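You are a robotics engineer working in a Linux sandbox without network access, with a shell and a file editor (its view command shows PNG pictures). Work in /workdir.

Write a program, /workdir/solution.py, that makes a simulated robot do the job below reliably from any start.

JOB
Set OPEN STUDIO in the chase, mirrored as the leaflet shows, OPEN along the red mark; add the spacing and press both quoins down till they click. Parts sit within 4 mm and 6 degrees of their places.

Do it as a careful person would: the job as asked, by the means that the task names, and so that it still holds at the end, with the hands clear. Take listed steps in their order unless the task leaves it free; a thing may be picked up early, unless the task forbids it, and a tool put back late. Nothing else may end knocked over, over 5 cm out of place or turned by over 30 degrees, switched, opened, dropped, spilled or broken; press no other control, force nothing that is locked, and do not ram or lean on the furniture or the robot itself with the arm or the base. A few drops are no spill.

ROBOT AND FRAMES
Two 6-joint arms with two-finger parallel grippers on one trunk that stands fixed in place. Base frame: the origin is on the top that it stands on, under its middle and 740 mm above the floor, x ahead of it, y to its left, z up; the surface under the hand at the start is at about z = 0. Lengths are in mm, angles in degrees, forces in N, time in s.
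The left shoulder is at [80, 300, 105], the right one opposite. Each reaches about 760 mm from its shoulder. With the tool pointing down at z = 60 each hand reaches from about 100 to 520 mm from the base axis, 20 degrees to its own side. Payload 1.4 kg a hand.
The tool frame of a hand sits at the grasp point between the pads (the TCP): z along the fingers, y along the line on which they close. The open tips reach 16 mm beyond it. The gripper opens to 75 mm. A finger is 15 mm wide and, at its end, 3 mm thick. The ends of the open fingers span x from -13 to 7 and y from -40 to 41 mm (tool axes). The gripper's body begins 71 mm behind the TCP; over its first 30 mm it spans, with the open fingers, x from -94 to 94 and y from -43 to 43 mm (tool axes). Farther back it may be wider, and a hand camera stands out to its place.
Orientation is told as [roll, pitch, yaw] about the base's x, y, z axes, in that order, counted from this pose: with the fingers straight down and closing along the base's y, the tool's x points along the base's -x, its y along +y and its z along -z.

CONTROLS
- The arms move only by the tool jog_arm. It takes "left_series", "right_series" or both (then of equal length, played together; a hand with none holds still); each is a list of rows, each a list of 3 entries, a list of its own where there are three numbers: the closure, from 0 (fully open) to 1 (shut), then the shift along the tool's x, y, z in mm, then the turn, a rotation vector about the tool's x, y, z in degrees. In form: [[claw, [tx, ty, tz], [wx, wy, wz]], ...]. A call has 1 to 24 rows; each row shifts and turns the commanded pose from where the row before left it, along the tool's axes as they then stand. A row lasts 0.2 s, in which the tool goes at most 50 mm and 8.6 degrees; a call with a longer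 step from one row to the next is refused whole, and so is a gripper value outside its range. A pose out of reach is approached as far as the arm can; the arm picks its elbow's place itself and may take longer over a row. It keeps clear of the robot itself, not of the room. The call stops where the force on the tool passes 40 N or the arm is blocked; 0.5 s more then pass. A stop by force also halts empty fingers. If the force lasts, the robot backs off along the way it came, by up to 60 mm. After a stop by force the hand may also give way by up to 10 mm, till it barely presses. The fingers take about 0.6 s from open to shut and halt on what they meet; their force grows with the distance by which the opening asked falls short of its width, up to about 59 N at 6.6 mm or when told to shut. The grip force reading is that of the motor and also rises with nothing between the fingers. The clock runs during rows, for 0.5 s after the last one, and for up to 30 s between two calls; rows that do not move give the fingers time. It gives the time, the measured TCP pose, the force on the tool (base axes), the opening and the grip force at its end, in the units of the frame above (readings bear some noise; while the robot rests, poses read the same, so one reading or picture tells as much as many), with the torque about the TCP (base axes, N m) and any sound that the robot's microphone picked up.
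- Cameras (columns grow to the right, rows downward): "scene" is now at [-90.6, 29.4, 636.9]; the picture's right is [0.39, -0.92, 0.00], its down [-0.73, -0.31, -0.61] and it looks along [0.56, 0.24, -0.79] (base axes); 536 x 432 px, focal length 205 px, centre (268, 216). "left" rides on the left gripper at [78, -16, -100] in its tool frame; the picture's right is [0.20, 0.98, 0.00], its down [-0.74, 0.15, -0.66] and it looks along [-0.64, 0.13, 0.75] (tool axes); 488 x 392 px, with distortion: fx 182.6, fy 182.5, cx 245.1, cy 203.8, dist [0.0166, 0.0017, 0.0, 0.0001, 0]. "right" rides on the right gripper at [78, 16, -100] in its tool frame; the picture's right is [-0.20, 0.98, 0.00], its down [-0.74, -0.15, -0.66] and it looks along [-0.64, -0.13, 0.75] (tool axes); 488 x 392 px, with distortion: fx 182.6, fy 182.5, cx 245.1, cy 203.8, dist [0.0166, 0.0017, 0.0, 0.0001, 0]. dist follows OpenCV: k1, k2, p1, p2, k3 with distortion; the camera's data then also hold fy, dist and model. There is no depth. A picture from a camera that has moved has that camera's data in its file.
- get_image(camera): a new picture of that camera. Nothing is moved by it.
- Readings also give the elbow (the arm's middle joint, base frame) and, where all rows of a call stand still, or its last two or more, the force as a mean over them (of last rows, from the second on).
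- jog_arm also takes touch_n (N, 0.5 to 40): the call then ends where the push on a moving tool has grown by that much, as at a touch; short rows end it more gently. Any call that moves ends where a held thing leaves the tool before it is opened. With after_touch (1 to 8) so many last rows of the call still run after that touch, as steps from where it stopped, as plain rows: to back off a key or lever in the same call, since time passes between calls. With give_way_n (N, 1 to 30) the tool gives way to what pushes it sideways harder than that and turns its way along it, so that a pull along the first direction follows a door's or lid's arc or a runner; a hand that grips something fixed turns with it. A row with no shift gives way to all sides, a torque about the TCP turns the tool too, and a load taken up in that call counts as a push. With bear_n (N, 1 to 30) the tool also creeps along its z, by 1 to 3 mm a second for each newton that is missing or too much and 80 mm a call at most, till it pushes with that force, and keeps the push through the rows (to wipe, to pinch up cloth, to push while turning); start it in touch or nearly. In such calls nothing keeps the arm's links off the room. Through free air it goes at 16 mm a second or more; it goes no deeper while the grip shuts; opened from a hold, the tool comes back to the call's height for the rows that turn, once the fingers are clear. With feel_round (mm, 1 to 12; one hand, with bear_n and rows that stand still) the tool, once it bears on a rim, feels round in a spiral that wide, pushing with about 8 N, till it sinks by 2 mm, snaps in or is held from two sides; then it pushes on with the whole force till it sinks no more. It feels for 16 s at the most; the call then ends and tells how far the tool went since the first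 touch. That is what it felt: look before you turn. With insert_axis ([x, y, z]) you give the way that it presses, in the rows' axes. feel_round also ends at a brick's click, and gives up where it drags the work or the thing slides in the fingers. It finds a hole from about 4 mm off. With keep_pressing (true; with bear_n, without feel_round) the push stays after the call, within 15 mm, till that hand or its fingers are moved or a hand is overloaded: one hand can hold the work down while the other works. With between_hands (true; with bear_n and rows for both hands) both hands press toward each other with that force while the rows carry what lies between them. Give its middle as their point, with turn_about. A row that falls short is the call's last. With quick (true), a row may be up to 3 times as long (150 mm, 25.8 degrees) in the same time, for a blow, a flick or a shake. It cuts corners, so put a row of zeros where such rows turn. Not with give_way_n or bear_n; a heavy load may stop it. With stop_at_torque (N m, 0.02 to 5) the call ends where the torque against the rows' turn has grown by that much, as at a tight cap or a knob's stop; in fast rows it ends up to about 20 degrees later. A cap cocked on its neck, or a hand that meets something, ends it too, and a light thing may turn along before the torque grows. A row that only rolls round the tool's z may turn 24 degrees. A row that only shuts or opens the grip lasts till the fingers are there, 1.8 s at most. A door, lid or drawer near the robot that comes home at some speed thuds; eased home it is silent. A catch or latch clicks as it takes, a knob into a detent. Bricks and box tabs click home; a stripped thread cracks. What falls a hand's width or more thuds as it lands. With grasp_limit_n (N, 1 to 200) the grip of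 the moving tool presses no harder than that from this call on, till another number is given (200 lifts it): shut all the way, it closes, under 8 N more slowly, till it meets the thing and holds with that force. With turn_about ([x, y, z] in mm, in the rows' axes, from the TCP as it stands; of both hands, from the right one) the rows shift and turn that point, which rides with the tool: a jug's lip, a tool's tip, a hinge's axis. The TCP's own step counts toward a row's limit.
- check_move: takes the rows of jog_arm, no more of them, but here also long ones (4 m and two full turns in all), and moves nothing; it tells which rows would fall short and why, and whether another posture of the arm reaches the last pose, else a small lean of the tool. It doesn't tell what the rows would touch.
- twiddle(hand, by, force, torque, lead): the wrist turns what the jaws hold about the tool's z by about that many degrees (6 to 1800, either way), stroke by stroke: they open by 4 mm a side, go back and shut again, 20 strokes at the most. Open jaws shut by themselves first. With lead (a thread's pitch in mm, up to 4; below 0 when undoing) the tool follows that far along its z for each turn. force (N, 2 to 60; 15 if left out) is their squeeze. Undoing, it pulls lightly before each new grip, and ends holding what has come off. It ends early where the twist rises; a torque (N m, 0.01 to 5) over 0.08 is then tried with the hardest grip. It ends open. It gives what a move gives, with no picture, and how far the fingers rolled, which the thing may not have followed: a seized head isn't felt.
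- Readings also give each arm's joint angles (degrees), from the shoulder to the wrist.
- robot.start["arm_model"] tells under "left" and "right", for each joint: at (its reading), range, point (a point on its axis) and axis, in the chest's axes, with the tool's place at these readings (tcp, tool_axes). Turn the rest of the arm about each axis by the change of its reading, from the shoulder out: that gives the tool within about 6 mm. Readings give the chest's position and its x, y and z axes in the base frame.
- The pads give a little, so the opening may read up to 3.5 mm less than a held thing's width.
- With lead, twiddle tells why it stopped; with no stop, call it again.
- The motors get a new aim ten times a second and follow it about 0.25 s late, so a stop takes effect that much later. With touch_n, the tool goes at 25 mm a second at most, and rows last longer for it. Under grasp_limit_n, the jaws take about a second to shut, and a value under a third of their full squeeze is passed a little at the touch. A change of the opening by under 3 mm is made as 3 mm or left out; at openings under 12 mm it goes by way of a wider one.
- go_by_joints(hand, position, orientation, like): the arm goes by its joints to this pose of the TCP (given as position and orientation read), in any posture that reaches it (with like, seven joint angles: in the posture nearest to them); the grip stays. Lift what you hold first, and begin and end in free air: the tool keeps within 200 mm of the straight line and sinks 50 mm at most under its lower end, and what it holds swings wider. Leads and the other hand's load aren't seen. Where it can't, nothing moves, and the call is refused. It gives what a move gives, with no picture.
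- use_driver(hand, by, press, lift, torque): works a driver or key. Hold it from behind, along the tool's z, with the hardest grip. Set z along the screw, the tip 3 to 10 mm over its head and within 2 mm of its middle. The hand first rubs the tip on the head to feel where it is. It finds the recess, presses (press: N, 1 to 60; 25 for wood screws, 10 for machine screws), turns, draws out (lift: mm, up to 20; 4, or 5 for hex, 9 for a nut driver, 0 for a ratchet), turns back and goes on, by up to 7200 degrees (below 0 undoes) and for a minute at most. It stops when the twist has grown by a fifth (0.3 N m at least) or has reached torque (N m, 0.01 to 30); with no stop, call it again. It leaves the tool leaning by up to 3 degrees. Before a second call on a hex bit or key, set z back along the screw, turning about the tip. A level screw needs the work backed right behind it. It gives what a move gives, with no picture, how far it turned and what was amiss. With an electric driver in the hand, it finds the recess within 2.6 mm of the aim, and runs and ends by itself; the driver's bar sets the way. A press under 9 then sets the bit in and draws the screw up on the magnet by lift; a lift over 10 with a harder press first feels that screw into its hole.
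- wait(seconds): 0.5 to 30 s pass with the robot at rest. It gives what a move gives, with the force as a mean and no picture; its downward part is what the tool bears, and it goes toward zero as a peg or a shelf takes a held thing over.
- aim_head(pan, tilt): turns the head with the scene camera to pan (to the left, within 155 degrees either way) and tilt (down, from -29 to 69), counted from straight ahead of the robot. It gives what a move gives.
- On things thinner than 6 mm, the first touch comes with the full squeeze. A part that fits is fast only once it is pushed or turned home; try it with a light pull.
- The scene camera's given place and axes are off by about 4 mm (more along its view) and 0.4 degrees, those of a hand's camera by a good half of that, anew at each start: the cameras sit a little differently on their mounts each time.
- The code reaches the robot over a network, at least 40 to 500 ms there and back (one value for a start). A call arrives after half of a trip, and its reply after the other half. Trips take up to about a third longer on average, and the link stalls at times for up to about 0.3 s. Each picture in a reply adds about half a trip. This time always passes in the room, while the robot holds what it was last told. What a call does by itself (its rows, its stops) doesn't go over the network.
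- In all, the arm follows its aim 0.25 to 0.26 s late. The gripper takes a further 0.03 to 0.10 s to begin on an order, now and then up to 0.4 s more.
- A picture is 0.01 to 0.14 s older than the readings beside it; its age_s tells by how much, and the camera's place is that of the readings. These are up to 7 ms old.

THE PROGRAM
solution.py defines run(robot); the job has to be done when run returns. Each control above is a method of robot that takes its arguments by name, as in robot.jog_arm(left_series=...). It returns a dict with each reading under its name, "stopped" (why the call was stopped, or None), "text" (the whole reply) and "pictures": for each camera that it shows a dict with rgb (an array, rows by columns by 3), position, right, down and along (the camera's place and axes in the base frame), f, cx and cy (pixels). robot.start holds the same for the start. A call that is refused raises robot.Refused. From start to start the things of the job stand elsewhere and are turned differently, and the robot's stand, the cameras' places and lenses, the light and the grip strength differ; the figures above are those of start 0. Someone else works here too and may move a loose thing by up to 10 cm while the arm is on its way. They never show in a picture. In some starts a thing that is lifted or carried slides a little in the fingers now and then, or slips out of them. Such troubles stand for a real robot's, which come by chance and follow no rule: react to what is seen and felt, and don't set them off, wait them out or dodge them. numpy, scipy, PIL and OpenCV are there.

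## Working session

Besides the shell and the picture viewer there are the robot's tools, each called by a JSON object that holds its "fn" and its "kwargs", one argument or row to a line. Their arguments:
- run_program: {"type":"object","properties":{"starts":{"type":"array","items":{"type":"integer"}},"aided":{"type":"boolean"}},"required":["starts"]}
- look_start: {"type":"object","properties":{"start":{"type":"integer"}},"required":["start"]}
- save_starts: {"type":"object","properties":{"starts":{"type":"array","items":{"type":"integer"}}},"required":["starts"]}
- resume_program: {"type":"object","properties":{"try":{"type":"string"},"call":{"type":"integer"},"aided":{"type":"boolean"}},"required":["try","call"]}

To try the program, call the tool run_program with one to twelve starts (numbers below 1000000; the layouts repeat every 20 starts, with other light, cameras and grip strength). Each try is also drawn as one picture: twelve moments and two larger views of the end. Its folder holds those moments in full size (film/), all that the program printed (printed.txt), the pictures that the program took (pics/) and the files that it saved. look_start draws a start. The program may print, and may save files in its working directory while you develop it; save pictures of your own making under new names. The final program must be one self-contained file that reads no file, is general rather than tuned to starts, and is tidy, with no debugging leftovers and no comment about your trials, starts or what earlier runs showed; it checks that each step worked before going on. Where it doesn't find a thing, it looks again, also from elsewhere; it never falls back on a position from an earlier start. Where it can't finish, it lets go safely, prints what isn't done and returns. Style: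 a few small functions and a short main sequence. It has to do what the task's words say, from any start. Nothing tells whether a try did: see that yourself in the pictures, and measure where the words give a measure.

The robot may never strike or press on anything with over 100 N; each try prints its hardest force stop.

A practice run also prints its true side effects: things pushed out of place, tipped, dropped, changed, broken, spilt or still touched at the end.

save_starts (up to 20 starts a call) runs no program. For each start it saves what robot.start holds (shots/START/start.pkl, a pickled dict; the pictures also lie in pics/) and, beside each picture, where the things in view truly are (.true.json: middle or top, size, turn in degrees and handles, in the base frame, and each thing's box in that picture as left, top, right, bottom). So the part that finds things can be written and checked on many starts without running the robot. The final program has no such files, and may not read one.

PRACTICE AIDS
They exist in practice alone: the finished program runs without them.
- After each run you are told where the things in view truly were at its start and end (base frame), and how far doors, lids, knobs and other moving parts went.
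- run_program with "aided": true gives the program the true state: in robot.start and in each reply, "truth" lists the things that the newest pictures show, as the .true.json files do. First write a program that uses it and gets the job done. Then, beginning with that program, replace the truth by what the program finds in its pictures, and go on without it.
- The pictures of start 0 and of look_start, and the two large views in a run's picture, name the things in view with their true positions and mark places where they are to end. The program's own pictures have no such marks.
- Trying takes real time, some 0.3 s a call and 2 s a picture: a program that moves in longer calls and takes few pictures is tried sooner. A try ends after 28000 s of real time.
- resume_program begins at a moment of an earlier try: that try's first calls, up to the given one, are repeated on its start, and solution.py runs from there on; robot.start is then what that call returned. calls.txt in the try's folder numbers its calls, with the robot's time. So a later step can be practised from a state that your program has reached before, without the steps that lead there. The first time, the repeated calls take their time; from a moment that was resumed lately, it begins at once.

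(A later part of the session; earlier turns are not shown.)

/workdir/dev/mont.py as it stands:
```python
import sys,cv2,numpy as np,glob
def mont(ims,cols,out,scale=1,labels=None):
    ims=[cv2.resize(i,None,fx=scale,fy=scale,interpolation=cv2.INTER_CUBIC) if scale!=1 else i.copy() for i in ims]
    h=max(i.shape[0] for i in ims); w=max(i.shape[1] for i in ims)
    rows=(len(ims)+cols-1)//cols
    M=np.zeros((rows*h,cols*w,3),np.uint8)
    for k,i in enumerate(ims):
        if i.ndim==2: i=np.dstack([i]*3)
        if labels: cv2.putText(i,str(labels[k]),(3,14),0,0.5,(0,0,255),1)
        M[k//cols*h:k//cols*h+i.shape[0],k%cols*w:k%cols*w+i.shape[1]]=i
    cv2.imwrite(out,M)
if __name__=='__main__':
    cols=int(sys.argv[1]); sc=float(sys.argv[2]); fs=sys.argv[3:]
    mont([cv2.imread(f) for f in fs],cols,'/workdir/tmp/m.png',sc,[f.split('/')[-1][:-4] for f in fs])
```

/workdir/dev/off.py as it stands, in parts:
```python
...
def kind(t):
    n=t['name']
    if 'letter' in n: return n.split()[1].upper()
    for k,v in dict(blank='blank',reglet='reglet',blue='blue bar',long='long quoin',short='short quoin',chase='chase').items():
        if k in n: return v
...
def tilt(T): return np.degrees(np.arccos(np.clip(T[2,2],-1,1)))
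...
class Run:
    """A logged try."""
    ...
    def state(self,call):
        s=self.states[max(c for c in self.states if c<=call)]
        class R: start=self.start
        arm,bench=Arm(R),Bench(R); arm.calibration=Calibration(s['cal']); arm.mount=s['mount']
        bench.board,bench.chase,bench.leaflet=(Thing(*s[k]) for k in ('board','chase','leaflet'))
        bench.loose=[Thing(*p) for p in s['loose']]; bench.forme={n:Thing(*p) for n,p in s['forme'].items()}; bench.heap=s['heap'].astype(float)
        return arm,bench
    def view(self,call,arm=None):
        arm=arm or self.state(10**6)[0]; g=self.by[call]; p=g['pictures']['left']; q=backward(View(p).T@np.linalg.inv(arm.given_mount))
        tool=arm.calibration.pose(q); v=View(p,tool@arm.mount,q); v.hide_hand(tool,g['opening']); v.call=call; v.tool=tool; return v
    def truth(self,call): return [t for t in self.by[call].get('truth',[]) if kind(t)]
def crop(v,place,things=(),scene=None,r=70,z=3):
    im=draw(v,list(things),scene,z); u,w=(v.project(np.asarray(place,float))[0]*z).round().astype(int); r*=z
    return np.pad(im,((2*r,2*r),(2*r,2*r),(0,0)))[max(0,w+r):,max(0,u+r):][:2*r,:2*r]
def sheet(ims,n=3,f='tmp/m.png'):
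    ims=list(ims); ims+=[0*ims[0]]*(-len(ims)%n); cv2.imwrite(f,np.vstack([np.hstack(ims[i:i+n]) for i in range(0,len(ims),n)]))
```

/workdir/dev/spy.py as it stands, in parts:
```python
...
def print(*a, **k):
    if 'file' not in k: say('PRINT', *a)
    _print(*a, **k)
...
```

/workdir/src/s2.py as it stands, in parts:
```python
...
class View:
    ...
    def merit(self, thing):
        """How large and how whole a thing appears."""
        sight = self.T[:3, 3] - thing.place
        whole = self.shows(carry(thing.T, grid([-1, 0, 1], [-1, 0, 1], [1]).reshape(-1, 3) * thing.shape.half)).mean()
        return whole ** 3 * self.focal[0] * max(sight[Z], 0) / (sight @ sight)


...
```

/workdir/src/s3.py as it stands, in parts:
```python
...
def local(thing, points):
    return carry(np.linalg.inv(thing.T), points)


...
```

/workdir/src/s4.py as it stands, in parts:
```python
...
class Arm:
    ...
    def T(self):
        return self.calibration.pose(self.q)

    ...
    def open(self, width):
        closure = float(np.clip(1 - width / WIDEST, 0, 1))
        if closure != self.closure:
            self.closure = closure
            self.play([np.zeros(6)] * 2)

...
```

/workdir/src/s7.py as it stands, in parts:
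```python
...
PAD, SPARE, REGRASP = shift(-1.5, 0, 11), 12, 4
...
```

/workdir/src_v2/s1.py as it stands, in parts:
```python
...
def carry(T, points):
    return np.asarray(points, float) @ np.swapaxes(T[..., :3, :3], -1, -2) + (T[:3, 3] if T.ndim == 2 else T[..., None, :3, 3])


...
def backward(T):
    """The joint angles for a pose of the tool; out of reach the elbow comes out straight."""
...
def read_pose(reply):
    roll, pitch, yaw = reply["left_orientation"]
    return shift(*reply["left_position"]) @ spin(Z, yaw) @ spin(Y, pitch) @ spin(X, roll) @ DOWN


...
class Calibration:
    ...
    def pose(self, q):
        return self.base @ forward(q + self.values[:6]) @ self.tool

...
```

```bash
cd /workdir && sed -n 150,200p runs/021_start13/log.txt | cut -c1-210; echo; sed -n 150,230p runs/021_start16/log.txt | cut -c1-190
```

```text
[1522 c1385 r2113] SET 14 long quoin refusals 0
[1522 c1386 r2116]   pick long quoin [150.7  82.   20. ] y45 t0 s0.75 cost 1.6 spare 12 lean 0 pad [0.  0.  6.1]
[1538 c1394 r2127]   held 15.4/16 seen [ 0.3  0.1 -0. ] s0.61
[1544 c1402 r2137]   stop 0 after 0.0 slid [-1.  -2.1 -0.2] s0.69
[1561 c1414 r2152]   offset [1.3 0.6 0.3] s0.61
[1561 c1414 r2152] PRESS 14
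[1576 c1425 r2162]    move calls 7 [ 0.5  0.7 -0.1  0.1  0.   0.1]
[1583 c1427 r2177]    ! None {'heard': 'snap'}
[1586 c1428 r2180] SET 15 short quoin refusals 0
[1586 c1429 r2192]   pick short quoin [115.5 147.2  16. ] y110 t87 s0.80 cost 20.3 spare 12 lean 21 pad [0. 4. 0.]
[1606 c1437 r2206]   held 20.5/21 seen [ 2.1  0.3 -0.4] s0.80
[1615 c1444 r2218]   stop 155 after 15.5 slid [ 0.7 -0.   0. ] s0.65
[1629 c1454 r2243]   pick short quoin [368.  522.   42.5] y160 t90 s0.00 cost 9.8 spare 12 lean 50 pad [15.   0.   6.1]
[1651 c1464 r2254]   held 15.4/16 seen [ 0.1 -1.3  2.8] s0.66
[1661 c1473 r2268]   stop 19 after 6.4 slid [-0.4 -0.2  0.4] s0.57
[1684 c1486 r2289]   study short quoin [308.  470.   10.5] y-40 t0 s0.00 -> short quoin [308.8 469.9  10.6] y140 t0 s0.78
[1684 c1487 r2292]   pick short quoin [308.8 469.9  10.6] y140 t0 s0.78 cost 1.9 spare 12 lean 0 pad [15.   0.   6.1]
[1707 c1498 r2306]   held 15.4/16 seen [ 0.2 -0.6  0. ] s0.77
[1714 c1505 r2316]   stop 0 after 0.0 slid [-0.8 -0.2  0.6] s0.64
[1728 c1516 r2336]    move calls 8 [-2.1 -0.2  0.6  0.  -0.3 -0.3]
[1731 c1518 r2342]    ! stopped in row 1 (left hand): the force on the tool passed its limit at 47 N (the readings are from after the stop); the commanded pose is now the measured one {'stopped in row 1 (left h
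[1731 c1518 r2342] PRINT Setback: the arm was stopped: stopped in row 1 (left hand): the force on the tool passed its limit at 47 N (the readings are from after the stop); the commanded pose is now the measured
[1778 c1555 r2379] stock views [1525, 1528, 1531, 1534, 1537, 1540, 1543, 1546, 1549, 1552, 1555]
[1783 c1558 r2384]     NOT THERE O [321.9 192.3  24.8] y-60 t0 s0.70 seen O [322.4 193.7  24.8] y-57 t0 s0.28 exp 140
[1786 c1561 r2387]     NOT THERE O [322.3 192.7  24.8] y-60 t0 s0.70 seen O [322.8 194.   24.8] y-56 t0 s0.28 exp 140
[1796 c1566 r2444] candidates short quoin 0.65
[1796 c1566 r2444]   study short quoin [ 362.7 -144.4   42.5] y55 t77 s0.65 -> None
[1796 c1566 r2444] stock missing {'short quoin': 1}
[1796 c1566 r2444] SET 15 short quoin refusals 0
[1796 c1566 r2444] PRINT Setback: the short quoin is missing
[1890 c1612 r2509] stock views [1571, 1574, 1577, 1580, 1583, 1587, 1590, 1593, 1596, 1599, 1602, 1605, 1608, 1612]
[1895 c1615 r2512]     NOT THERE blank [208.5 274.   22.6] y-59 t0 s0.61 seen blank [210.4 275.2  22.6] y-58 t0 s0.39 exp 43
[1895 c1615 r2513]     NOT THERE blank [278.3 162.   22.5] y-58 t180 s0.52 seen blank [278.1 162.1  22.5] y-57 t180 s0.22 exp 40
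[1901 c1618 r2566] candidates 
[1901 c1618 r2566] stock missing {'short quoin': 1}
[1901 c1618 r2566] SET 15 short quoin refusals 0
[1901 c1618 r2566] PRINT Setback: the short quoin is missing
[1979 c1656 r2618] stock views [1623, 1626, 1629, 1632, 1635, 1638, 1641, 1644, 1647, 1650, 1653, 1656]
[1979 c1656 r2618]     chase [-1.9  0.4  0.   0.   0.   0.4] [287.9 232.8   8.8] y121.4 t0.1
[1982 c1659 r2665] candidates short quoin 0.51
[2022 c1666 r2690]   study short quoin [309.  152.6  21.4] y25 t90 s0.51 -> None
[2022 c1666 r2690] stock missing {'short quoin': 1}
[2022 c1666 r2690] SET 15 short quoin refusals 0
[2022 c1666 r2690] PRINT Setback: the short quoin is missing
[2073 c1702 r2729] stock views [1671, 1674, 1677, 1680, 1684, 1687, 1690, 1693, 1696, 1699, 1702]
[2079 c1705 r2776] candidates 
[2079 c1705 r2776] stock missing {'short quoin': 1}
[2079 c1705 r2776] SET 15 short quoin refusals 0
[2079 c1705 r2776] PRINT Setback: the short quoin is missing
[2120 c1712 r2802] FINAL [-1.4  0.5  0.5] [-1.   0.5 -0.2] [-1.   0.1  1. ] [-1.   0.3  0.2] [-1.5  0.1  0.2] [-1.3 -0.4  0.7] [-2.2  1.   0.4] [-1.4  1.2  0.4] [-1.2  0.8  0.3] [-1.   0.9  1.4] [-1.6  0.6  1.5
[2120 c1712 r2802] PRINT Not done: the O is not in its place; the short quoin is not in its place

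[1985 c1442 r2392]    move calls 5 [ 0.8 -0.9  0.2  0.2  0.1 -0.3]
[1999 c1451 r2408]   offset [ 0.2 -9.1  0.8] s0.54
[1999 c1451 r2408]   push 13 1 [ 0.2 -9.1  0.8]
[2022 c1466 r2429]   closed [-0.5  1.   0. ]
[2022 c1466 r2429] SET 14 long quoin refusals 0
[2022 c1467 r2432]   pick long quoin [148.6  74.4  19.7] y46 t0 s0.81 cost 1.5 spare 12 lean 0 pad [0.  0.  6.1]
[2039 c1475 r2443]   held 15.4/16 seen [ 0.1 -0.9 -0.1] s0.62
[2047 c1482 r2455]   stop 0 after 0.0 slid [-0.1  0.1 -0.4] s0.72
[2068 c1495 r2474]   offset [-0.9 -0.6 -0.3] s0.57
[2068 c1495 r2474] PRESS 14
[2089 c1505 r2496]    ! None {'heard': 'snap'}
[2092 c1506 r2500] SET 15 short quoin refusals 0
[2092 c1507 r2523]   pick short quoin [166.8 144.3  17. ] y48 t90 s0.80 cost 21.0 spare 12 lean 30 pad [15.  4.  0.]
[2119 c1516 r2539]   held 20.5/21 seen [ 0.9 -0.  -1.6] s0.61
[2133 c1524 r2555]   stop 168 after 15.7 slid [ 0.2  0.1 -0.3] s0.70
[2148 c1533 r2577]   pick short quoin [368.  522.   42.5] y60 t90 s0.00 cost 10.0 spare 12 lean 50 pad [0.  0.  6.1]
[2175 c1545 r2591]   held 15.4/16 seen [-0.1 -3.2  0.4] s0.60
[2184 c1553 r2604]   stop 100 after 6.4 slid [-0.8  0.  -0.1] s0.58
[2212 c1569 r2629]   study short quoin [368.  522.   10.5] y140 t0 s0.00 -> short quoin [370.9 522.2  10.7] y140 t0 s0.79
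[2212 c1570 r2632]   pick short quoin [370.9 522.2  10.7] y140 t0 s0.79 cost 2.0 spare 12 lean 0 pad [-15.    0.    6.1]
[2235 c1581 r2645]   held 15.4/16 seen [ 0.1 -0.8  0.1] s0.81
[2243 c1586 r2654]     chase [-4.7  0.9  4.4 -1.1  6.7 -1.2] [306.8 254.3  14. ] y123.8 t6.9
[2250 c1591 r2663]   stop 2 after 50.0 slid [ 1.5  0.3 -1. ] s0.71
[2266 c1600 r2677]   pick short quoin [370.9 522.2  10.7] y140 t0 s0.00 cost 2.0 spare 12 lean 0 pad [-15.    0.    6.1]
[2284 c1612 r2688]    move calls 5 [ 0.6  0.6  0.7 -0.3  0.4  0.2]
[2285 c1613 r2690]   held 15.4/16 seen [ 0.9 -1.3  0.1] s0.80
[2293 c1619 r2700]   stop 1 after 0.0 slid [-0.6  0.2 -1.5] s0.68
[2310 c1629 r2715]     NOT THERE short quoin [334.3 183.   37.8] y34 t7 s0.00 seen short quoin [323.7 176.7  37.5] y36 t7 s0.38 exp 180
[2316 c1633 r2720]     chase [ 2.7 -1.8  0.3 -0.2 -0.   1.4] [307.7 257.8  14. ] y125.3 t6.9
[2316 c1633 r2720]   offset [-1.9  9.   0.7] s0.51
[2316 c1633 r2720] PRESS 15
[2316 c1633 r2720]   push 15 1 [-1.9  9.   0.7]
[2367 c1659 r2761]   push 15 1 [-2.   8.8  0.6]
[2415 c1684 r2799]   push 15 1 [-2.   8.8  0.8]
[2467 c1711 r2841] PRINT Setback: the short quoin does not click
[2522 c1746 r2883] stock views [1716, 1719, 1722, 1725, 1728, 1731, 1734, 1737, 1740, 1743, 1746]
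[2522 c1746 r2883]     chase [-4.6  0.7 -0.6  0.1  0.  -0.7] [310.5 252.6  14. ] y124.8 t6.9
[2531 c1752 r2890]     chase [ 5.2 -0.   0.6 -0.3 -0.   2.3] [307.6 256.9  14. ] y127.2 t6.9
[2531 c1752 r2891]     NOT THERE short quoin [332.3 180.1  37.8] y38 t7 s0.50 seen short quoin [329.6 180.   37.6] y40 t7 s0.36 exp 65
[2535 c1755 r2922] candidates short quoin 0.56; short quoin 0.53
[2575 c1762 r2949]   study short quoin [332.1 183.4  25. ] y36 t0 s0.56 -> short quoin [331.9 182.6  23.7] y36 t3 s0.63
[2575 c1762 r2949]   study short quoin [  45.4 -283.4   42.5] y-149 t90 s0.53 -> None
[2575 c1762 r2949] stock missing {'blank': 1}
[2575 c1762 r2949] SET 0 blank refusals 0
[2575 c1762 r2949] PRINT Setback: the blank is missing
[2645 c1804 r2999] stock views [1768, 1771, 1774, 1777, 1780, 1783, 1786, 1789, 1792, 1795, 1798, 1801, 1804]
[2645 c1804 r2999]     chase [-0.3 -2.2 -0.1  0.2  0.  -1.9] [309.5 258.   14. ] y125.3 t6.9
[2645 c1804 r3000]     NOT THERE short quoin [331.9 182.6  23.7] y36 t3 s0.63 seen short quoin [331.9 183.8  23.6] y37 t3 s0.50 exp 221
[2671 c1821 r3019]     chase [-3.5  1.2 -0.4 -0.4 -0.1  3. ] [310.6 254.4  14. ] y128.3 t6.9
[2671 c1821 r3019]     NOT THERE E [277.4 222.7  29.7] y127 t7 s0.74 seen E [279.7 220.   30. ] y127 t7 s0.32 exp 124
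[2671 c1821 r3019]     NOT THERE N [293.2 200.2  33. ] y-55 t7 s0.60 seen N [294.7 199.8  33.1] y-56 t7 s0.20 exp 169
[2671 c1821 r3019]     NOT THERE blank [306.6 180.2  33.4] y126 t173 s0.61 seen blank [305.4 182.4  33.1] y125 t173 s0.19 exp 38
[2671 c1821 r3019]     NOT THERE D [323.5 248.6  31.8] y126 t7 s0.75 seen D [326.3 245.1  32.3] y126 t7 s0.30 exp 129
[2671 c1821 r3019]     NOT THERE I [335.5 232.5  34.2] y126 t7 s0.60 seen I [337.3 229.   34.6] y126 t7 s0.31 exp 89
[2671 c1821 r3019]     NOT THERE O [347.5 216.7  36.5] y-49 t7 s0.49 seen O [346.3 216.6  36.4] y-51 t7 s0.20 exp 123
[2671 c1821 r3063] candidates D 0.75; N 0.69; O 0.65; O 0.56; P 0.55; blank 0.58; blank 0.54
[2715 c1829 r3097]   study N [287.8 206.7  25.8] y-55 t2 s0.69 -> N [286.5 205.9  23.9] y-55 t3 s0.66
[2739 c1837 r3122]   study O [342.8 222.   23.6] y-55 t5 s0.65 -> O [343.6 221.1  24.1] y125 t0 s0.64
[2761 c1844 r3151]   study O [243.  274.3  30. ] y126 t0 s0.56 -> O [240.8 272.3  23.9] y125 t4 s0.58
[2794 c1854 r3191]   study P [257.9 249.6  26. ] y125 t1 s0.55 -> None
[2830 c1862 r3230]   study blank [658.8 348.7   9. ] y45 t0 s0.58 -> None
[2862 c1870 r3265]   study blank [352.6 375.4  14.1] y135 t26 s0.54 -> None
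[2862 c1870 r3265] stock missing {'blank': 2, 'P': 1, 'E': 1, 'reglet': 1, 'I': 1}
[2862 c1870 r3265] SET 0 blank refusals 0
[2862 c1870 r3265] PRINT Setback: the blank is missing
[2934 c1908 r3318] stock views [1875, 1878, 1881, 1884, 1887, 1890, 1893, 1896, 1899, 1902, 1905, 1908]
[2946 c1917 r3329] PRINT Setback: the chase is not where it was
[3001 c1952 r3368] stock views [1922, 1925, 1928, 1931, 1934, 1937, 1940, 1943, 1946, 1949, 1952]
[3001 c1952 r3369]     NOT THERE O [241.6 272.3  24.3] y126 t4 s0.55 seen O [241.  272.6  24.6] y126 t3 s0.52 exp 442
[3018 c1964 r3381] PRINT Setback: the chase is not where it was
[3031 c1975 r3391] PRINT Setback: the chase is not where it was
[3086 c2010 r3430] stock views [1980, 1983, 1986, 1989, 1992, 1995, 1998, 2001, 2004, 2007, 2010]
[3086 c2010 r3432]     NOT THERE O [240.9 272.   24.4] y125 t4 s0.65 seen O [241.  272.3  24.7] y126 t3 s0.52 exp 443
[3103 c2022 r3444] PRINT Setback: the chase is not where it was
[3113 c2026 r3450] FINAL [ 3.7 -3.3 -3.7] [ 2.  -1.7 -3.3] [ 1.4  0.1 -3.5] [ 3.8  0.6 -5.1] [-0.8  1.1 -5.4]
[3113 c2026 r3450] PRINT Not done: the blank is not in its place; the O is not in its place; the P is not in its place; the E is not in its place; the N is not in its place; the blank is not
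[3113 c2026 r3450] END
```

```bash
cd /workdir && grep -l "pop" runs/*/log.txt; cat > tmp/q1.py <<'EOF'
exec(open('/workdir/dev/off.py').read())
r=Run(sys.argv[1]); a,b=int(sys.argv[2]),int(sys.argv[3])
arm,bench=r.state(a)
for n,k,rep in r.calls:
    if a<=n<=b:
        rows=k['left_series']; T=arm.calibration.pose(backward(read_pose(rep))); tip=carry(T,[0,0,16])
        print(n,len(rows),{x:y for x,y in k.items() if x!='left_series'},'sum',np.sum([x[1] for x in rows],0),'tip(chase)',local(bench.chase,tip),'F',np.array(rep['left_wrist_force']),'w',rep['left_gripper_width'],'lean %.0f'%(180-tilt(T)),(rep['stopped'] or '')[:60],re.findall('heard[^\n]*',rep['text']))
EOF
python tmp/q1.py 021_start14 1016 1031; echo; python tmp/q1.py 021_start13 1505 1522
```

```text
runs/021_start14/log.txt
1016 2 {} sum [-0.7  0.  -1.9] tip(chase) [  6.7 -54.5  30.6] F [-1.1  0.8 -1.5] w 15.4 lean 0  []
1017 2 {} sum [ 1.6  1.9 -0.2] tip(chase) [  8.2 -56.4  30.5] F [ 1.7 -0.7 -1.4] w 15.4 lean 0  []
1018 3 {} sum [0.3 0.  5.2] tip(chase) [  9.4 -57.5  26.5] F [ 1.  -0.4  0.1] w 15.4 lean 0  []
1019 2 {} sum [0. 0. 0.] tip(chase) [  9.1 -57.8  26.4] F [ 0.1 -0.5 -0.4] w 20.3 lean 1  []
1020 10 {} sum [ -0.8   0.2 -24.9] tip(chase) [  8.  -59.4  50.3] F [ 1.4 -0.8 -0.9] w 20.3 lean 1  []
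1021 4 {} sum [  0.1  -1.4 -36.1] tip(chase) [  8.4 -57.   85.9] F [-0.2 -0.4 -0.4] w 20.3 lean 0  []
1024 2 {} sum [0. 0. 0.] tip(chase) [  8.9 -57.   86.5] F [ 0.1  0.5 -0.6] w 0.0 lean 1  []
1026 19 {} sum [-1.5  7.4 29.8] tip(chase) [ 10.2 -54.7  58.5] F [ 0.4  0.9 -0.9] w 0.0 lean 5  []
1027 4 {} sum [ 2.9 -0.  22.6] tip(chase) [  9.2 -55.1  36.4] F [ 0.5 -0.3  0.8] w 0.0 lean 6  []
1028 3 {} sum [ 1.2 -0.5  8.7] tip(chase) [  9.7 -55.4  27.7] F [ 0.8 -0.1  3.5] w 0.0 lean 5  []
1029 24 {'bear_n': 30} sum [0. 0. 0.] tip(chase) [ 10.1 -58.6  21.4] F [-3.1 -1.8 32.1] w 0.0 lean 5  ['heard: snap']
1030 4 {} sum [ -3.6   1.7 -44.7] tip(chase) [  9.  -54.3  31.5] F [-2.2  1.6  0.1] w 0.0 lean 5  ['heard: pop']

1506 4 {} sum [ 2.1 -3.4 35.2] tip(chase) [-78.   34.5  54.8] F [-0.9 -0.4 -0.6] w 15.4 lean 0  []
1507 2 {} sum [0.2 1.  1.3] tip(chase) [-78.1  34.9  52.7] F [-2.1  0.4 -0.8] w 15.4 lean 1  []
1508 2 {} sum [ 0.1  1.1 -0.8] tip(chase) [-77.4  34.7  53. ] F [ 1.4 -1.6 -1. ] w 15.4 lean 1  []
1509 4 {} sum [-0.7  0.4 23.5] tip(chase) [-76.8  34.7  38.6] F [ 1.  -0.5  6.8] w 15.4 lean 1  []
1510 2 {} sum [-0.1 -0.3  9.2] tip(chase) [-77.2  35.2  38.1] F [ 0.9 -0.6 12.6] w 15.4 lean 1  []
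1511 2 {} sum [-0.7  0.1  8.6] tip(chase) [-77.6  36.1  36.8] F [ 0.1  1.1 16.1] w 15.4 lean 1  []
1512 2 {} sum [-1.5  0.4  7.3] tip(chase) [-77.7  37.2  34. ] F [-2.   1.4 16.7] w 15.4 lean 1  []
1513 2 {} sum [-2.5  0.5  4.4] tip(chase) [-77.2  37.8  30.5] F [-2.6  1.6 19.1] w 15.4 lean 2  []
1514 2 {} sum [-2.7  0.   0.9] tip(chase) [-76.9  37.1  30.4] F [-3.1 -1.1 19.1] w 15.4 lean 2  []
1515 2 {} sum [-2.1 -0.3  0.8] tip(chase) [-77.   37.   30.3] F [-1.7 -1.  19.8] w 15.4 lean 2  []
1516 2 {} sum [-2.  -0.2  0.8] tip(chase) [-76.8  37.1  30.1] F [-2.2  0.9 19.7] w 15.4 lean 1  []
1517 3 {} sum [-2.4 -0.3  6.1] tip(chase) [-76.9  36.8  29.5] F [-2.5  0.8 23.7] w 15.4 lean 1  []
1518 2 {} sum [0. 0. 0.] tip(chase) [-75.8  37.6  23.8] F [-2.4  0.8  1. ] w 25.7 lean 2 stopped in row 1 (left hand): the force on the tool passed i []
1519 2 {} sum [0. 0. 0.] tip(chase) [-79.2  35.4  23.1] F [0.8 0.5 1.2] w 33.5 lean 1  []
1520 10 {} sum [  0.6  -0.1 -25. ] tip(chase) [-78.5  35.4  43.1] F [ 0.6 -0.8 -0.4] w 33.5 lean 1  []
1521 4 {} sum [ -0.4  -4.2 -36.5] tip(chase) [-82.8  31.1  79.9] F [ 1.  -0.1  0.3] w 33.5 lean 7  []
```

```bash
cd /workdir && sed -n 58,68p runs/021_start17/log.txt | cut -c1-200; python tmp/q1.py 021_start17 768 780; sed -n 66,76p runs/021_start18/log.txt | cut -c1-200; python tmp/q1.py 021_start18 464 476
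```

```text
[804 c724 r1080]   closed [0.7 0.1 0. ] [ 0.8  0.1 -0.1] [0.7 0.1 0.1] [0.5 0.2 0.7] [0.2 0.1 0.3] [1.  0.3 0.1]
[804 c724 r1080] SET 6 reglet refusals 80
[804 c741 r1086]   pick reglet [153.1 -87.7  20.9] y45 t6 s0.86 cost 2.9 spare 12 lean 5 pad [0. 0. 5.]
[833 c755 r1102]    move calls 6 [ 0.6  0.6  0.4 -0.  -0.1 -0.2]
[834 c756 r1103]   held 11.5/13 seen [-0.9  1.1 -0.7] s0.92
[842 c762 r1114]   stop 0 after 0.0 slid [-17.3   3.1   1.2] s0.48
[860 c774 r1138]    move calls 8 [2.1 0.  1.7 0.1 0.5 0.1]
[864 c777 r1145]    ! stopped in row 1 (left hand): the force on the tool passed its limit at 49 N (the readings are from after the stop); the commanded pose is now the measured one {'stopped in row 1
[864 c777 r1145] PRINT Setback: the arm was stopped: stopped in row 1 (left hand): the force on the tool passed its limit at 49 N (the readings are from after the stop); the commanded pose is now the 
[919 c814 r1191] stock views [784, 787, 790, 793, 796, 799, 802, 805, 808, 811, 814]
[927 c817 r1203] candidates reglet 0.79; reglet 0.55
768 2 {} sum [3.9 0.1 4.5] tip(chase) [-16.4   8.6  20.4] F [-2.7  0.9  5. ] w 11.5 lean 10  []
769 2 {} sum [ 2.5 -0.2  2.2] tip(chase) [-16.4   8.5  20.3] F [-2.3  0.1  7. ] w 11.5 lean 9  []
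770 2 {} sum [ 2.5 -0.3  2.2] tip(chase) [-16.3   8.6  20.3] F [ 0.2 -0.2  8.4] w 11.5 lean 9  []
771 2 {} sum [ 2.4 -0.2  2.2] tip(chase) [-16.2   8.5  20.1] F [ 0.4 -0.5 10.9] w 11.5 lean 9  []
772 2 {} sum [ 2.3 -0.2  2. ] tip(chase) [-16.1   8.3  20. ] F [ 0.5 -0.9 11.7] w 11.5 lean 9  []
773 2 {} sum [ 2.1 -0.5  1.9] tip(chase) [-16.    8.6  19.9] F [-0.2  0.1 14.1] w 11.5 lean 9  []
774 2 {} sum [ 2.1 -0.2  1.8] tip(chase) [-16.1   8.8  19.8] F [ 0.7 -0.6 15.5] w 11.5 lean 9  []
775 4 {} sum [12.   0.1  0.1] tip(chase) [-15.4   7.9  19. ] F [ 2.  -1.4 15.7] w 11.5 lean 11  []
776 3 {} sum [-3.1 -0.1  6.1] tip(chase) [-15.6   8.2  18.6] F [-1.7  0.3 18.7] w 11.5 lean 11  []
777 2 {} sum [0. 0. 0.] tip(chase) [-7.8  8.6  6.1] F [ 0.2 -0.4  0.8] w 16.6 lean 8 stopped in row 1 (left hand): the force on the tool passed i []
778 2 {} sum [0. 0. 0.] tip(chase) [-7.8  7.   6.5] F [-0.5  1.  -0.3] w 24.6 lean 8  []
779 10 {} sum [ -0.1   0.6 -25. ] tip(chase) [-1.9  7.3 26.2] F [-0.1  0.8 -1.1] w 24.6 lean 7  []
780 4 {} sum [-11.2   1.6 -32.8] tip(chase) [-8.9  6.9 60.7] F [-0.9 -0.1 -1.9] w 24.6 lean 15  []
[628 c435 r925]   closed [-0.4 -0.3 -0.2] [ 0.5  0.  -0. ] [ 0.7 -0.  -0.1] [0.9 0.4 0.2] [ 0.9  0.6 -0.2] [ 1.3  0.4 -0.1]
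[628 c435 r925] SET 6 reglet refusals 0
[628 c444 r931]   pick reglet [ 229.6 -164.1   15.1] y169 t1 s0.86 cost 21.7 spare 17 lean 20 pad [35.  0.  5.]
[645 c453 r940]    move calls 5 [-0.7  0.5 -0.2 -0.1  0.1  0.1]
[649 c455 r943]   held 11.6/13 seen [ 1.3  2.7 -0. ] s0.79
[655 c461 r952]   stop 0 after 0.0 slid [16.6 -5.8 -1.4] s0.52
[666 c470 r969]    move calls 8 [ 2.2  0.5  0.4 -0.2  0.5  0.2]
[669 c473 r976]    ! stopped in row 1 (left hand): the force on the tool passed its limit at 71 N (the readings are from after the stop); the commanded pose is now the measured one {'stopped in row 1 
[669 c473 r976] PRINT Setback: the arm was stopped: stopped in row 1 (left hand): the force on the tool passed its limit at 71 N (the readings are from after the stop); the commanded pose is now the m
[713 c510 r1018] stock views [480, 483, 486, 489, 492, 495, 498, 501, 504, 507, 510]
[720 c513 r1027] candidates reglet 0.74
464 2 {} sum [4.1 1.1 8.5] tip(chase) [54.5 11.  23.5] F [-1.1  2.4  9.5] w 11.6 lean 22  []
465 2 {} sum [3.5 1.3 5. ] tip(chase) [54.6 11.  23.1] F [-1.2  1.3 13.5] w 11.6 lean 22  []
466 2 {} sum [3.2 1.3 4.7] tip(chase) [54.2 11.1 22.8] F [-0.7  1.3 17.9] w 11.6 lean 22  []
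467 2 {} sum [3.5 1.5 4.2] tip(chase) [55.2 11.4 22.4] F [-1.5  2.1 19.8] w 11.6 lean 22  []
468 2 {} sum [2.4 1.8 4.3] tip(chase) [55.  11.3 21.5] F [-2.7  1.2 23.6] w 11.6 lean 22  []
469 2 {} sum [2.2 1.7 3.3] tip(chase) [54.1 10.7 19.6] F [-2.9  1.  23.9] w 11.6 lean 22  []
470 2 {} sum [2.4 1.1 1.2] tip(chase) [54.  10.  18.8] F [-2.1  1.  25.5] w 11.6 lean 22  []
471 4 {} sum [11.8  0.1 -3.2] tip(chase) [56.3 11.4 19. ] F [-1.4  5.3 24.6] w 11.6 lean 23  []
472 3 {} sum [-1.9  0.2  6.6] tip(chase) [55.4  9.8 17.4] F [-2.2  2.9 28.7] w 11.6 lean 23  []
473 2 {} sum [0. 0. 0.] tip(chase) [56.7  3.6  6. ] F [-0.4  1.   5.4] w 21.9 lean 23 stopped in row 1 (left hand): the force on the tool passed i []
474 2 {} sum [0. 0. 0.] tip(chase) [56.8  1.9  6.4] F [-0.4  0.4  3.6] w 29.7 lean 23  []
475 10 {} sum [  0.6  -0.3 -25.1] tip(chase) [66.3  3.1 23.7] F [ 0.8  0.1 -0.6] w 30.0 lean 23  []
476 4 {} sum [-13.5  -6.2 -32.2] tip(chase) [68.9 12.  58.3] F [ 1.   0.5 -0.1] w 30.0 lean 24  []
```

```bash
cd /workdir && sed -n 122,149p runs/021_start13/log.txt | cut -c1-200; cat > tmp/q2.py <<'EOF'
exec(open('/workdir/dev/off.py').read())
r=Run('021_start13'); arm,bench=r.state(1500)
print([c for c in r.by if 1340<c<1570])
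ims=[]
for c in [c for c in r.by if 1340<c<1562][-22:]:
    v=r.view(c,arm); 
    if v.merit(bench.forme[12])>.55:
        im=crop(v,bench.forme[12].place,r=65,z=3).copy(); cv2.putText(im,str(c),(5,20),0,.7,(0,255,255),2); ims.append(im)
    t=[t for t in r.truth(c) if kind(t) in ('O','short quoin')]
    print(c,[(kind(x),np.round(x['centre'])) for x in t])
sheet(ims[:9])
EOF
python tmp/q2.py | cut -c1-220
```

```text
[1278 c1200 r1869]   held 41.0/42 seen [-0.7  5.  -0. ] s0.65
[1287 c1207 r1882]   stop 0 after 0.0 slid [-0.  0. -0.] s0.57
[1301 c1216 r1898]   offset [ 0.  -7.3 -0.9] s0.65
[1301 c1216 r1898] SET 12 O refusals 0
[1301 c1217 r1899]   pick O [387.1  19.5  20.6] y-146 t0 s0.82 cost 2.4 spare 12 lean 0 pad [ 0.   0.  -1.2]
[1315 c1225 r1910]   held 41.0/42 seen [-0.7 -0.3  0. ] s0.81
[1322 c1231 r1919]   stop 1 after 0.0 slid [-0.8  0.1  0.3] s0.67
[1329 c1236 r1926]    move calls 5 [ 0.9 -0.3 -0.2 -0.   0.1  0.1]
[1340 c1244 r1939]   offset [ 0.3 -9.5 -0. ] s0.66
[1340 c1244 r1939]   push 7 1 [ 0.2 -6.5 -0.2]
[1354 c1254 r1952]   push 8 1 [ 0.3 -8.3  1.2]
[1366 c1263 r1966]   push 9 1 [ 0.5 -6.2  0.2]
[1377 c1272 r1976]   push 10 1 [-0.7 -8.1  0.1]
[1389 c1281 r1989]   push 11 1 [ 0.  -7.3 -0.9]
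[1401 c1290 r2001]   push 12 1 [ 0.3 -9.5 -0. ]
[1417 c1303 r2015]   push 12 0 [-2.8  0.8  0.7]
[1431 c1313 r2024]    move calls 6 [-0.6 -0.6 -0.1  0.   0.1  0. ]
[1443 c1322 r2035]     chase [-0.9  1.9  0.  -0.  -0.   0.3] [285.7 232.9   8.8] y121.5 t0.1
[1443 c1322 r2035]   push 12 1 [ 0.4 -1.  -0.1]
[1465 c1338 r2055]   closed [-0.1  0.1 -0.8] [-0.1  0.1  0.2] [0.1 0.4 0.1] [-0.2  0.1  0.1] [ 0.3  0.4 -0.4] [-0.4  0.8 -0.2]
[1465 c1338 r2055] SET 13 blue bar refusals 0
[1465 c1339 r2057]   pick blue bar [181.1  51.2  18.7] y45 t0 s0.81 cost 2.6 spare 12 lean 10 pad [0. 0. 5.]
[1481 c1349 r2068]   held 16.2/17 seen [0.5 0.2 0. ] s0.81
[1488 c1358 r2078]   stop 0 after 0.0 slid [-0.4 -0.1 -0.3] s0.71
[1495 c1363 r2085]    move calls 5 [ 0.4 -0.1  0.8  0.1  0.2 -0. ]
[1506 c1371 r2098]   offset [ 0.  -6.7 -0.9] s0.49
[1506 c1371 r2098]   push 13 1 [ 0.  -6.7 -0.9]
[1522 c1385 r2113]   closed [-0.9  0.7 -0. ]
[1343, 1357, 1371, 1385, 1390, 1401, 1414, 1434, 1443, 1461, 1472, 1483, 1486, 1492, 1504, 1525, 1528, 1531, 1534, 1537, 1540, 1543, 1546, 1549, 1552, 1555, 1558, 1561, 1566]
1414 [('O', array([320., 188.,  25.])), ('O', array([221., 248.,  25.]))]
1434 [('O', array([325., 180.,  25.])), ('O', array([221., 248.,  25.]))]
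1443 [('O', array([325., 180.,  25.])), ('O', array([221., 248.,  25.]))]
1461 [('O', array([325., 180.,  25.])), ('O', array([221., 248.,  25.]))]
1472 [('O', array([325., 180.,  25.])), ('O', array([221., 248.,  25.]))]
1483 [('O', array([325., 180.,  25.])), ('O', array([221., 248.,  25.]))]
1486 [('O', array([325., 180.,  25.])), ('O', array([221., 248.,  25.]))]
1492 [('O', array([325., 180.,  25.])), ('O', array([221., 248.,  25.]))]
1504 [('O', array([325., 180.,  25.])), ('O', array([221., 248.,  25.]))]
1525 [('O', array([326., 182.,  25.])), ('O', array([221., 248.,  25.]))]
1528 [('O', array([326., 182.,  25.])), ('O', array([221., 248.,  25.]))]
1531 [('O', array([326., 182.,  25.])), ('O', array([221., 248.,  25.]))]
1534 [('O', array([326., 182.,  25.])), ('O', array([221., 248.,  25.]))]
1537 [('O', array([326., 182.,  25.])), ('O', array([221., 248.,  25.]))]
1540 [('O', array([326., 182.,  25.])), ('O', array([221., 248.,  25.]))]
1543 [('O', array([326., 182.,  25.])), ('O', array([221., 248.,  25.]))]
1546 [('O', array([326., 182.,  25.])), ('O', array([221., 248.,  25.]))]
1549 [('O', array([326., 182.,  25.])), ('O', array([221., 248.,  25.]))]
1552 [('O', array([326., 182.,  25.])), ('O', array([221., 248.,  25.]))]
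1555 [('O', array([326., 182.,  25.])), ('O', array([221., 248.,  25.]))]
1558 [('O', array([326., 182.,  25.])), ('O', array([221., 248.,  25.]))]
1561 [('O', array([326., 182.,  25.])), ('O', array([221., 248.,  25.]))]
```

View /workdir/tmp/m.png

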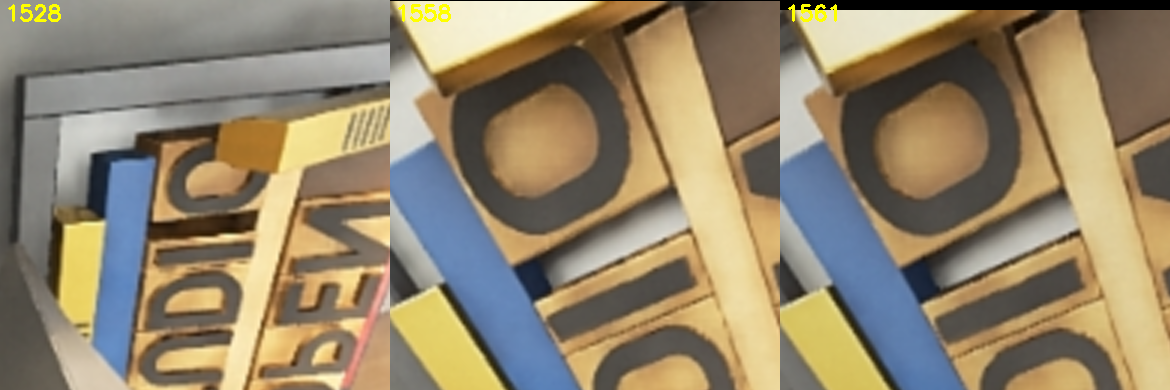

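```bash
cd /workdir && grep -h -B3 -A1 "reglet is not" runs/021_start{7,12,16,18}/log.txt | cut -c1-170; grep -h -A3 "pick reglet" runs/02[01]_*/log.txt | grep "stop" | cut -c1-100; for s in 7 10 12 16 17 18; do grep -n "SET 6\|SET 7" runs/021_start$s/log.txt | cut -c1-60 | tr '\n' ' '; echo; done
```

```text
[689 c504 r1006]     NOT THERE reglet [336.  196.5  23.7] y-135 t0 s0.00 seen reglet [332.1 184.9  23.7] y-137 t0 s0.34 exp 212
[690 c507 r1008]     NOT THERE reglet [336.2 196.8  23.7] y-135 t0 s0.00 seen reglet [332.4 185.4  23.7] y-137 t0 s0.34 exp 208
[695 c510 r1012]     NOT THERE reglet [335.4 195.6  23.7] y-135 t0 s0.00 seen reglet [313.5 177.1  23.7] y-134 t0 s0.14 exp 202
[695 c510 r1012] PRINT Setback: the reglet is not where it was put
[736 c545 r1051] stock views [515, 518, 521, 524, 527, 530, 533, 536, 539, 542, 545]
--
[653 c472 r1000]     NOT THERE reglet [341.  192.   23.3] y-135 t0 s0.00 seen reglet [364.3 209.1  23.3] y-134 t0 s0.12 exp 153
[656 c475 r1003]     NOT THERE reglet [340.9 192.4  23.4] y-135 t0 s0.00 seen reglet [348.9 199.7  23.4] y-135 t0 s0.12 exp 155
[661 c478 r1008]     NOT THERE reglet [340.5 191.4  23.4] y-135 t0 s0.00 seen reglet [345.3 197.7  23.4] y-135 t0 s0.24 exp 243
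[661 c478 r1008] PRINT Setback: the reglet is not where it was put
[704 c513 r1046] stock views [483, 486, 489, 492, 495, 498, 501, 504, 507, 510, 513]
--
[1110 c896 r1541]     NOT THERE reglet [291.5 260.3  22.9] y125 t0 s0.00 seen reglet [306.2 237.4  23. ] y125 t0 s0.55 exp 103
[1121 c901 r1552]     NOT THERE reglet [293.1 260.   22.9] y125 t0 s0.00 seen reglet [304.5 242.1  23. ] y127 t0 s0.31 exp 159
[1125 c904 r1558]     NOT THERE reglet [292.5 260.5  22.9] y126 t0 s0.00 seen reglet [295.  250.6  23. ] y124 t0 s0.80 exp 233
[1125 c904 r1558] PRINT Setback: the reglet is not where it was put
[1180 c939 r1618] stock views [909, 912, 915, 918, 921, 924, 927, 930, 933, 936, 939]
--
[1246 c972 r1685]   push 6 0 [-6.3 -0.8 -0.6]
[1263 c983 r1696]    move calls 7 [ 0.2 -0.3  0.7  0.1 -0.1  0. ]
[1287 c998 r1722]   push 6 1 [ 2.8 -1.   1.2]
[1331 c1021 r1765] PRINT Setback: the reglet is not where it was put
[1396 c1062 r1831] stock views [1026, 1029, 1032, 1035, 1038, 1041, 1044, 1047, 1050, 1053, 1056, 1059, 1062]
--
[3086 c2010 r3432]     NOT THERE O [240.9 272.   24.4] y125 t4 s0.65 seen O [241.  272.3  24.7] y126 t3 s0.52 exp 443
[3103 c2022 r3444] PRINT Setback: the chase is not where it was
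[3113 c2026 r3450] FINAL [ 3.7 -3.3 -3.7] [ 2.  -1.7 -3.3] [ 1.4  0.1 -3.5] [ 3.8  0.6 -5.1] [-0.8  1.1 -5.4]
[3113 c2026 r3450] PRINT Not done: the blank is not in its place; the O is not in its place; the P is not in its place; the E is not in its place; the N is not in its pla
[3113 c2026 r3450] END
--
[897 c640 r1212]     NOT THERE reglet [341.6 186.4  23.3] y46 t0 s0.59 seen reglet [348.8 194.5  23.3] y45 t0 s0.80 exp 276
[902 c643 r1216]     NOT THERE reglet [341.2 186.2  23.3] y45 t0 s0.59 seen reglet [349.5 194.5  23.3] y45 t0 s0.87 exp 228
[905 c646 r1220]     NOT THERE reglet [341.7 186.6  23.4] y45 t0 s0.59 seen reglet [348.9 193.8  23.2] y45 t0 s0.83 exp 283
[905 c646 r1220] PRINT Setback: the reglet is not where it was put
[957 c688 r1266] stock views [652, 655, 658, 661, 664, 667, 670, 673, 676, 679, 682, 685, 688]
[928 c526 r1070]   stop 0 after 0.0 slid [ 0.9 -0.1  0.4] s0.82
[929 c577 r1025]   stop 37 after 24.0 slid [ 6.  -1.4  0.1] s0.66
[979 c609 r1073]   stop 81 after 14.4 slid [-0.1 -0.   0.1] s0.61
[1022 c636 r1117]   stop 0 after 0.0 slid [1.3 0.  0.2] s0.39
[752 c728 r898]   stop 0 after 0.0 slid [-0.7  0.1 -0.1] s0.50
[949 c606 r1050]   stop 0 after 0.0 slid [ 0.9 -0.   0.2] s0.79
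[942 c547 r1042]   stop 0 after 0.0 slid [ 0.4 -0.   0.2] s0.86
[899 c484 r973]   stop 0 after 0.0 slid [-8.6  1.4  0.3] s0.59
[609 c445 r1110]   stop 0 after 0.0 slid [-0.1  0.   0.2] s0.88
[626 c451 r960]   stop 0 after 0.0 slid [-14.5   2.8  -0.2] s0.57
[891 c877 r1377]   stop 0 after 0.0 slid [-1.4 -0.   0.1] s0.51
[905 c549 r1183]   stop 0 after 0.0 slid [ 0.3 -0.   0.4] s0.83
[742 c869 r1079]   stop 0 after 0.0 slid [ 0.7  0.  -0.1] s0.54
[1084 c880 r1502]   stop 0 after 0.0 slid [-17.2   2.7  -0. ] s0.50
[842 c762 r1114]   stop 0 after 0.0 slid [-17.3   3.1   1.2] s0.48
[655 c461 r952]   stop 0 after 0.0 slid [16.6 -5.8 -1.4] s0.52
[755 c536 r1066]   stop 39 after 24.1 slid [-1.2 -0.1 -1.2] s0.93
[794 c561 r1105]   stop 67 after 14.5 slid [-2.5 -0.1  0.2] s0.76
[837 c592 r1147]   stop 1 after 0.0 slid [-13.7   6.9   2.4] s0.74
[1000 c786 r1220]   stop 0 after 0.0 slid [-12.5   1.5   0.3] s0.39
[662 c482 r967]   stop 0 after 0.0 slid [-14.4   4.9   1.7] s0.57
73:[638 c459 r941] SET 6 reglet refusals 0 91:[788 c579 r1103] SET 7 S refusals 0 
63:[585 c425 r1084] SET 6 reglet refusals 0 72:[650 c475 r1150] SET 7 S refusals 0 
65:[604 c432 r934] SET 6 reglet refusals 0 82:[762 c548 r1105] SET 7 S refusals 0 
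72:[1039 c829 r1461] SET 6 reglet refusals 0 96:[1415 c1071 r1852] SET 7 S refusals 0 
59:[804 c724 r1080] SET 6 reglet refusals 80 71:[939 c823 r1215] SET 6 reglet refusals 80 80:[1022 c886 r1299] SET 7 S refusals 80 
67:[628 c435 r925] SET 6 reglet refusals 0 79:[730 c520 r1038] SET 6 reglet refusals 8 107:[994 c712 r1309] SET 7 S refusals 8 
```

```bash
cd /workdir && cat > tmp/q3.py <<'EOF'
exec(open('/workdir/dev/off.py').read())
ims=[]
for name,c in [('021_start7',481),('021_start12',450),('021_start17',761),('021_start18',460)]:
    r=Run(name); arm,bench=r.state(c); c=max(x for x in r.by if x<=c+1); v=r.view(c,arm)
    t=[t for t in r.truth(c) if kind(t)=='reglet']; ch=[t for t in r.truth(c) if kind(t)=='chase'][0]
    print(name,c,t and {k:t[0][k] for k in t[0] if k in('centre','turn','yaw_deg','size')}, 'true chase',ch['centre'],'est',bench.chase.place,'tool',v.tool[:3,3])
    d=np.array(t[0]['centre'])-ch['centre']; print('  true rel chase',d@bench.chase.T[:3,:3],' tip rel chase',local(bench.chase,carry(v.tool,PAD[:3,3])))
    ims.append(cv2.resize(v.rgb[:,:,::-1].clip(0,255).astype(np.uint8),None,fx=1.3,fy=1.3))
sheet(ims,2)
EOF
python tmp/q3.py
```

```text
021_start7 481 {'centre': [332.0, 190.0, 84.0], 'size': [153.0, 13.0, 18.0]} true chase [333.0, 205.0, 17.0] est [335.5 210.1  10. ] tool [334.  193.2  98.5]
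  true rel chase [11.4 10.2 67. ]  tip rel chase [ 9.7 11.2 77.8]
021_start12 450 {'centre': [331.0, 189.0, 87.0], 'size': [153.0, 13.0, 18.0]} true chase [332.0, 205.0, 17.0] est [340.5 204.7   9.8] tool [338.3 187.5 100.1]
  true rel chase [12.1 10.9 69.9]  tip rel chase [10.5 11.1 79.7]
021_start17 761 {'centre': [304.0, 234.0, 82.0], 'size': [153.0, 13.0, 18.0]} true chase [315.0, 240.0, 17.0] est [316.3 241.4   9.2] tool [301.3 236.8  99.3]
  true rel chase [ 7.7  9.9 65. ]  tip rel chase [ 8.4 10.2 79.6]
021_start18 460 {'centre': [330.0, 189.0, 77.0], 'size': [153.0, 13.0, 18.0]} true chase [332.0, 205.0, 17.0] est [334.  205.    9.7] tool [301.1 158.4  95.3]
  true rel chase [12.8 10.1 59.9]  tip rel chase [51.2  9.8 75.7]
```

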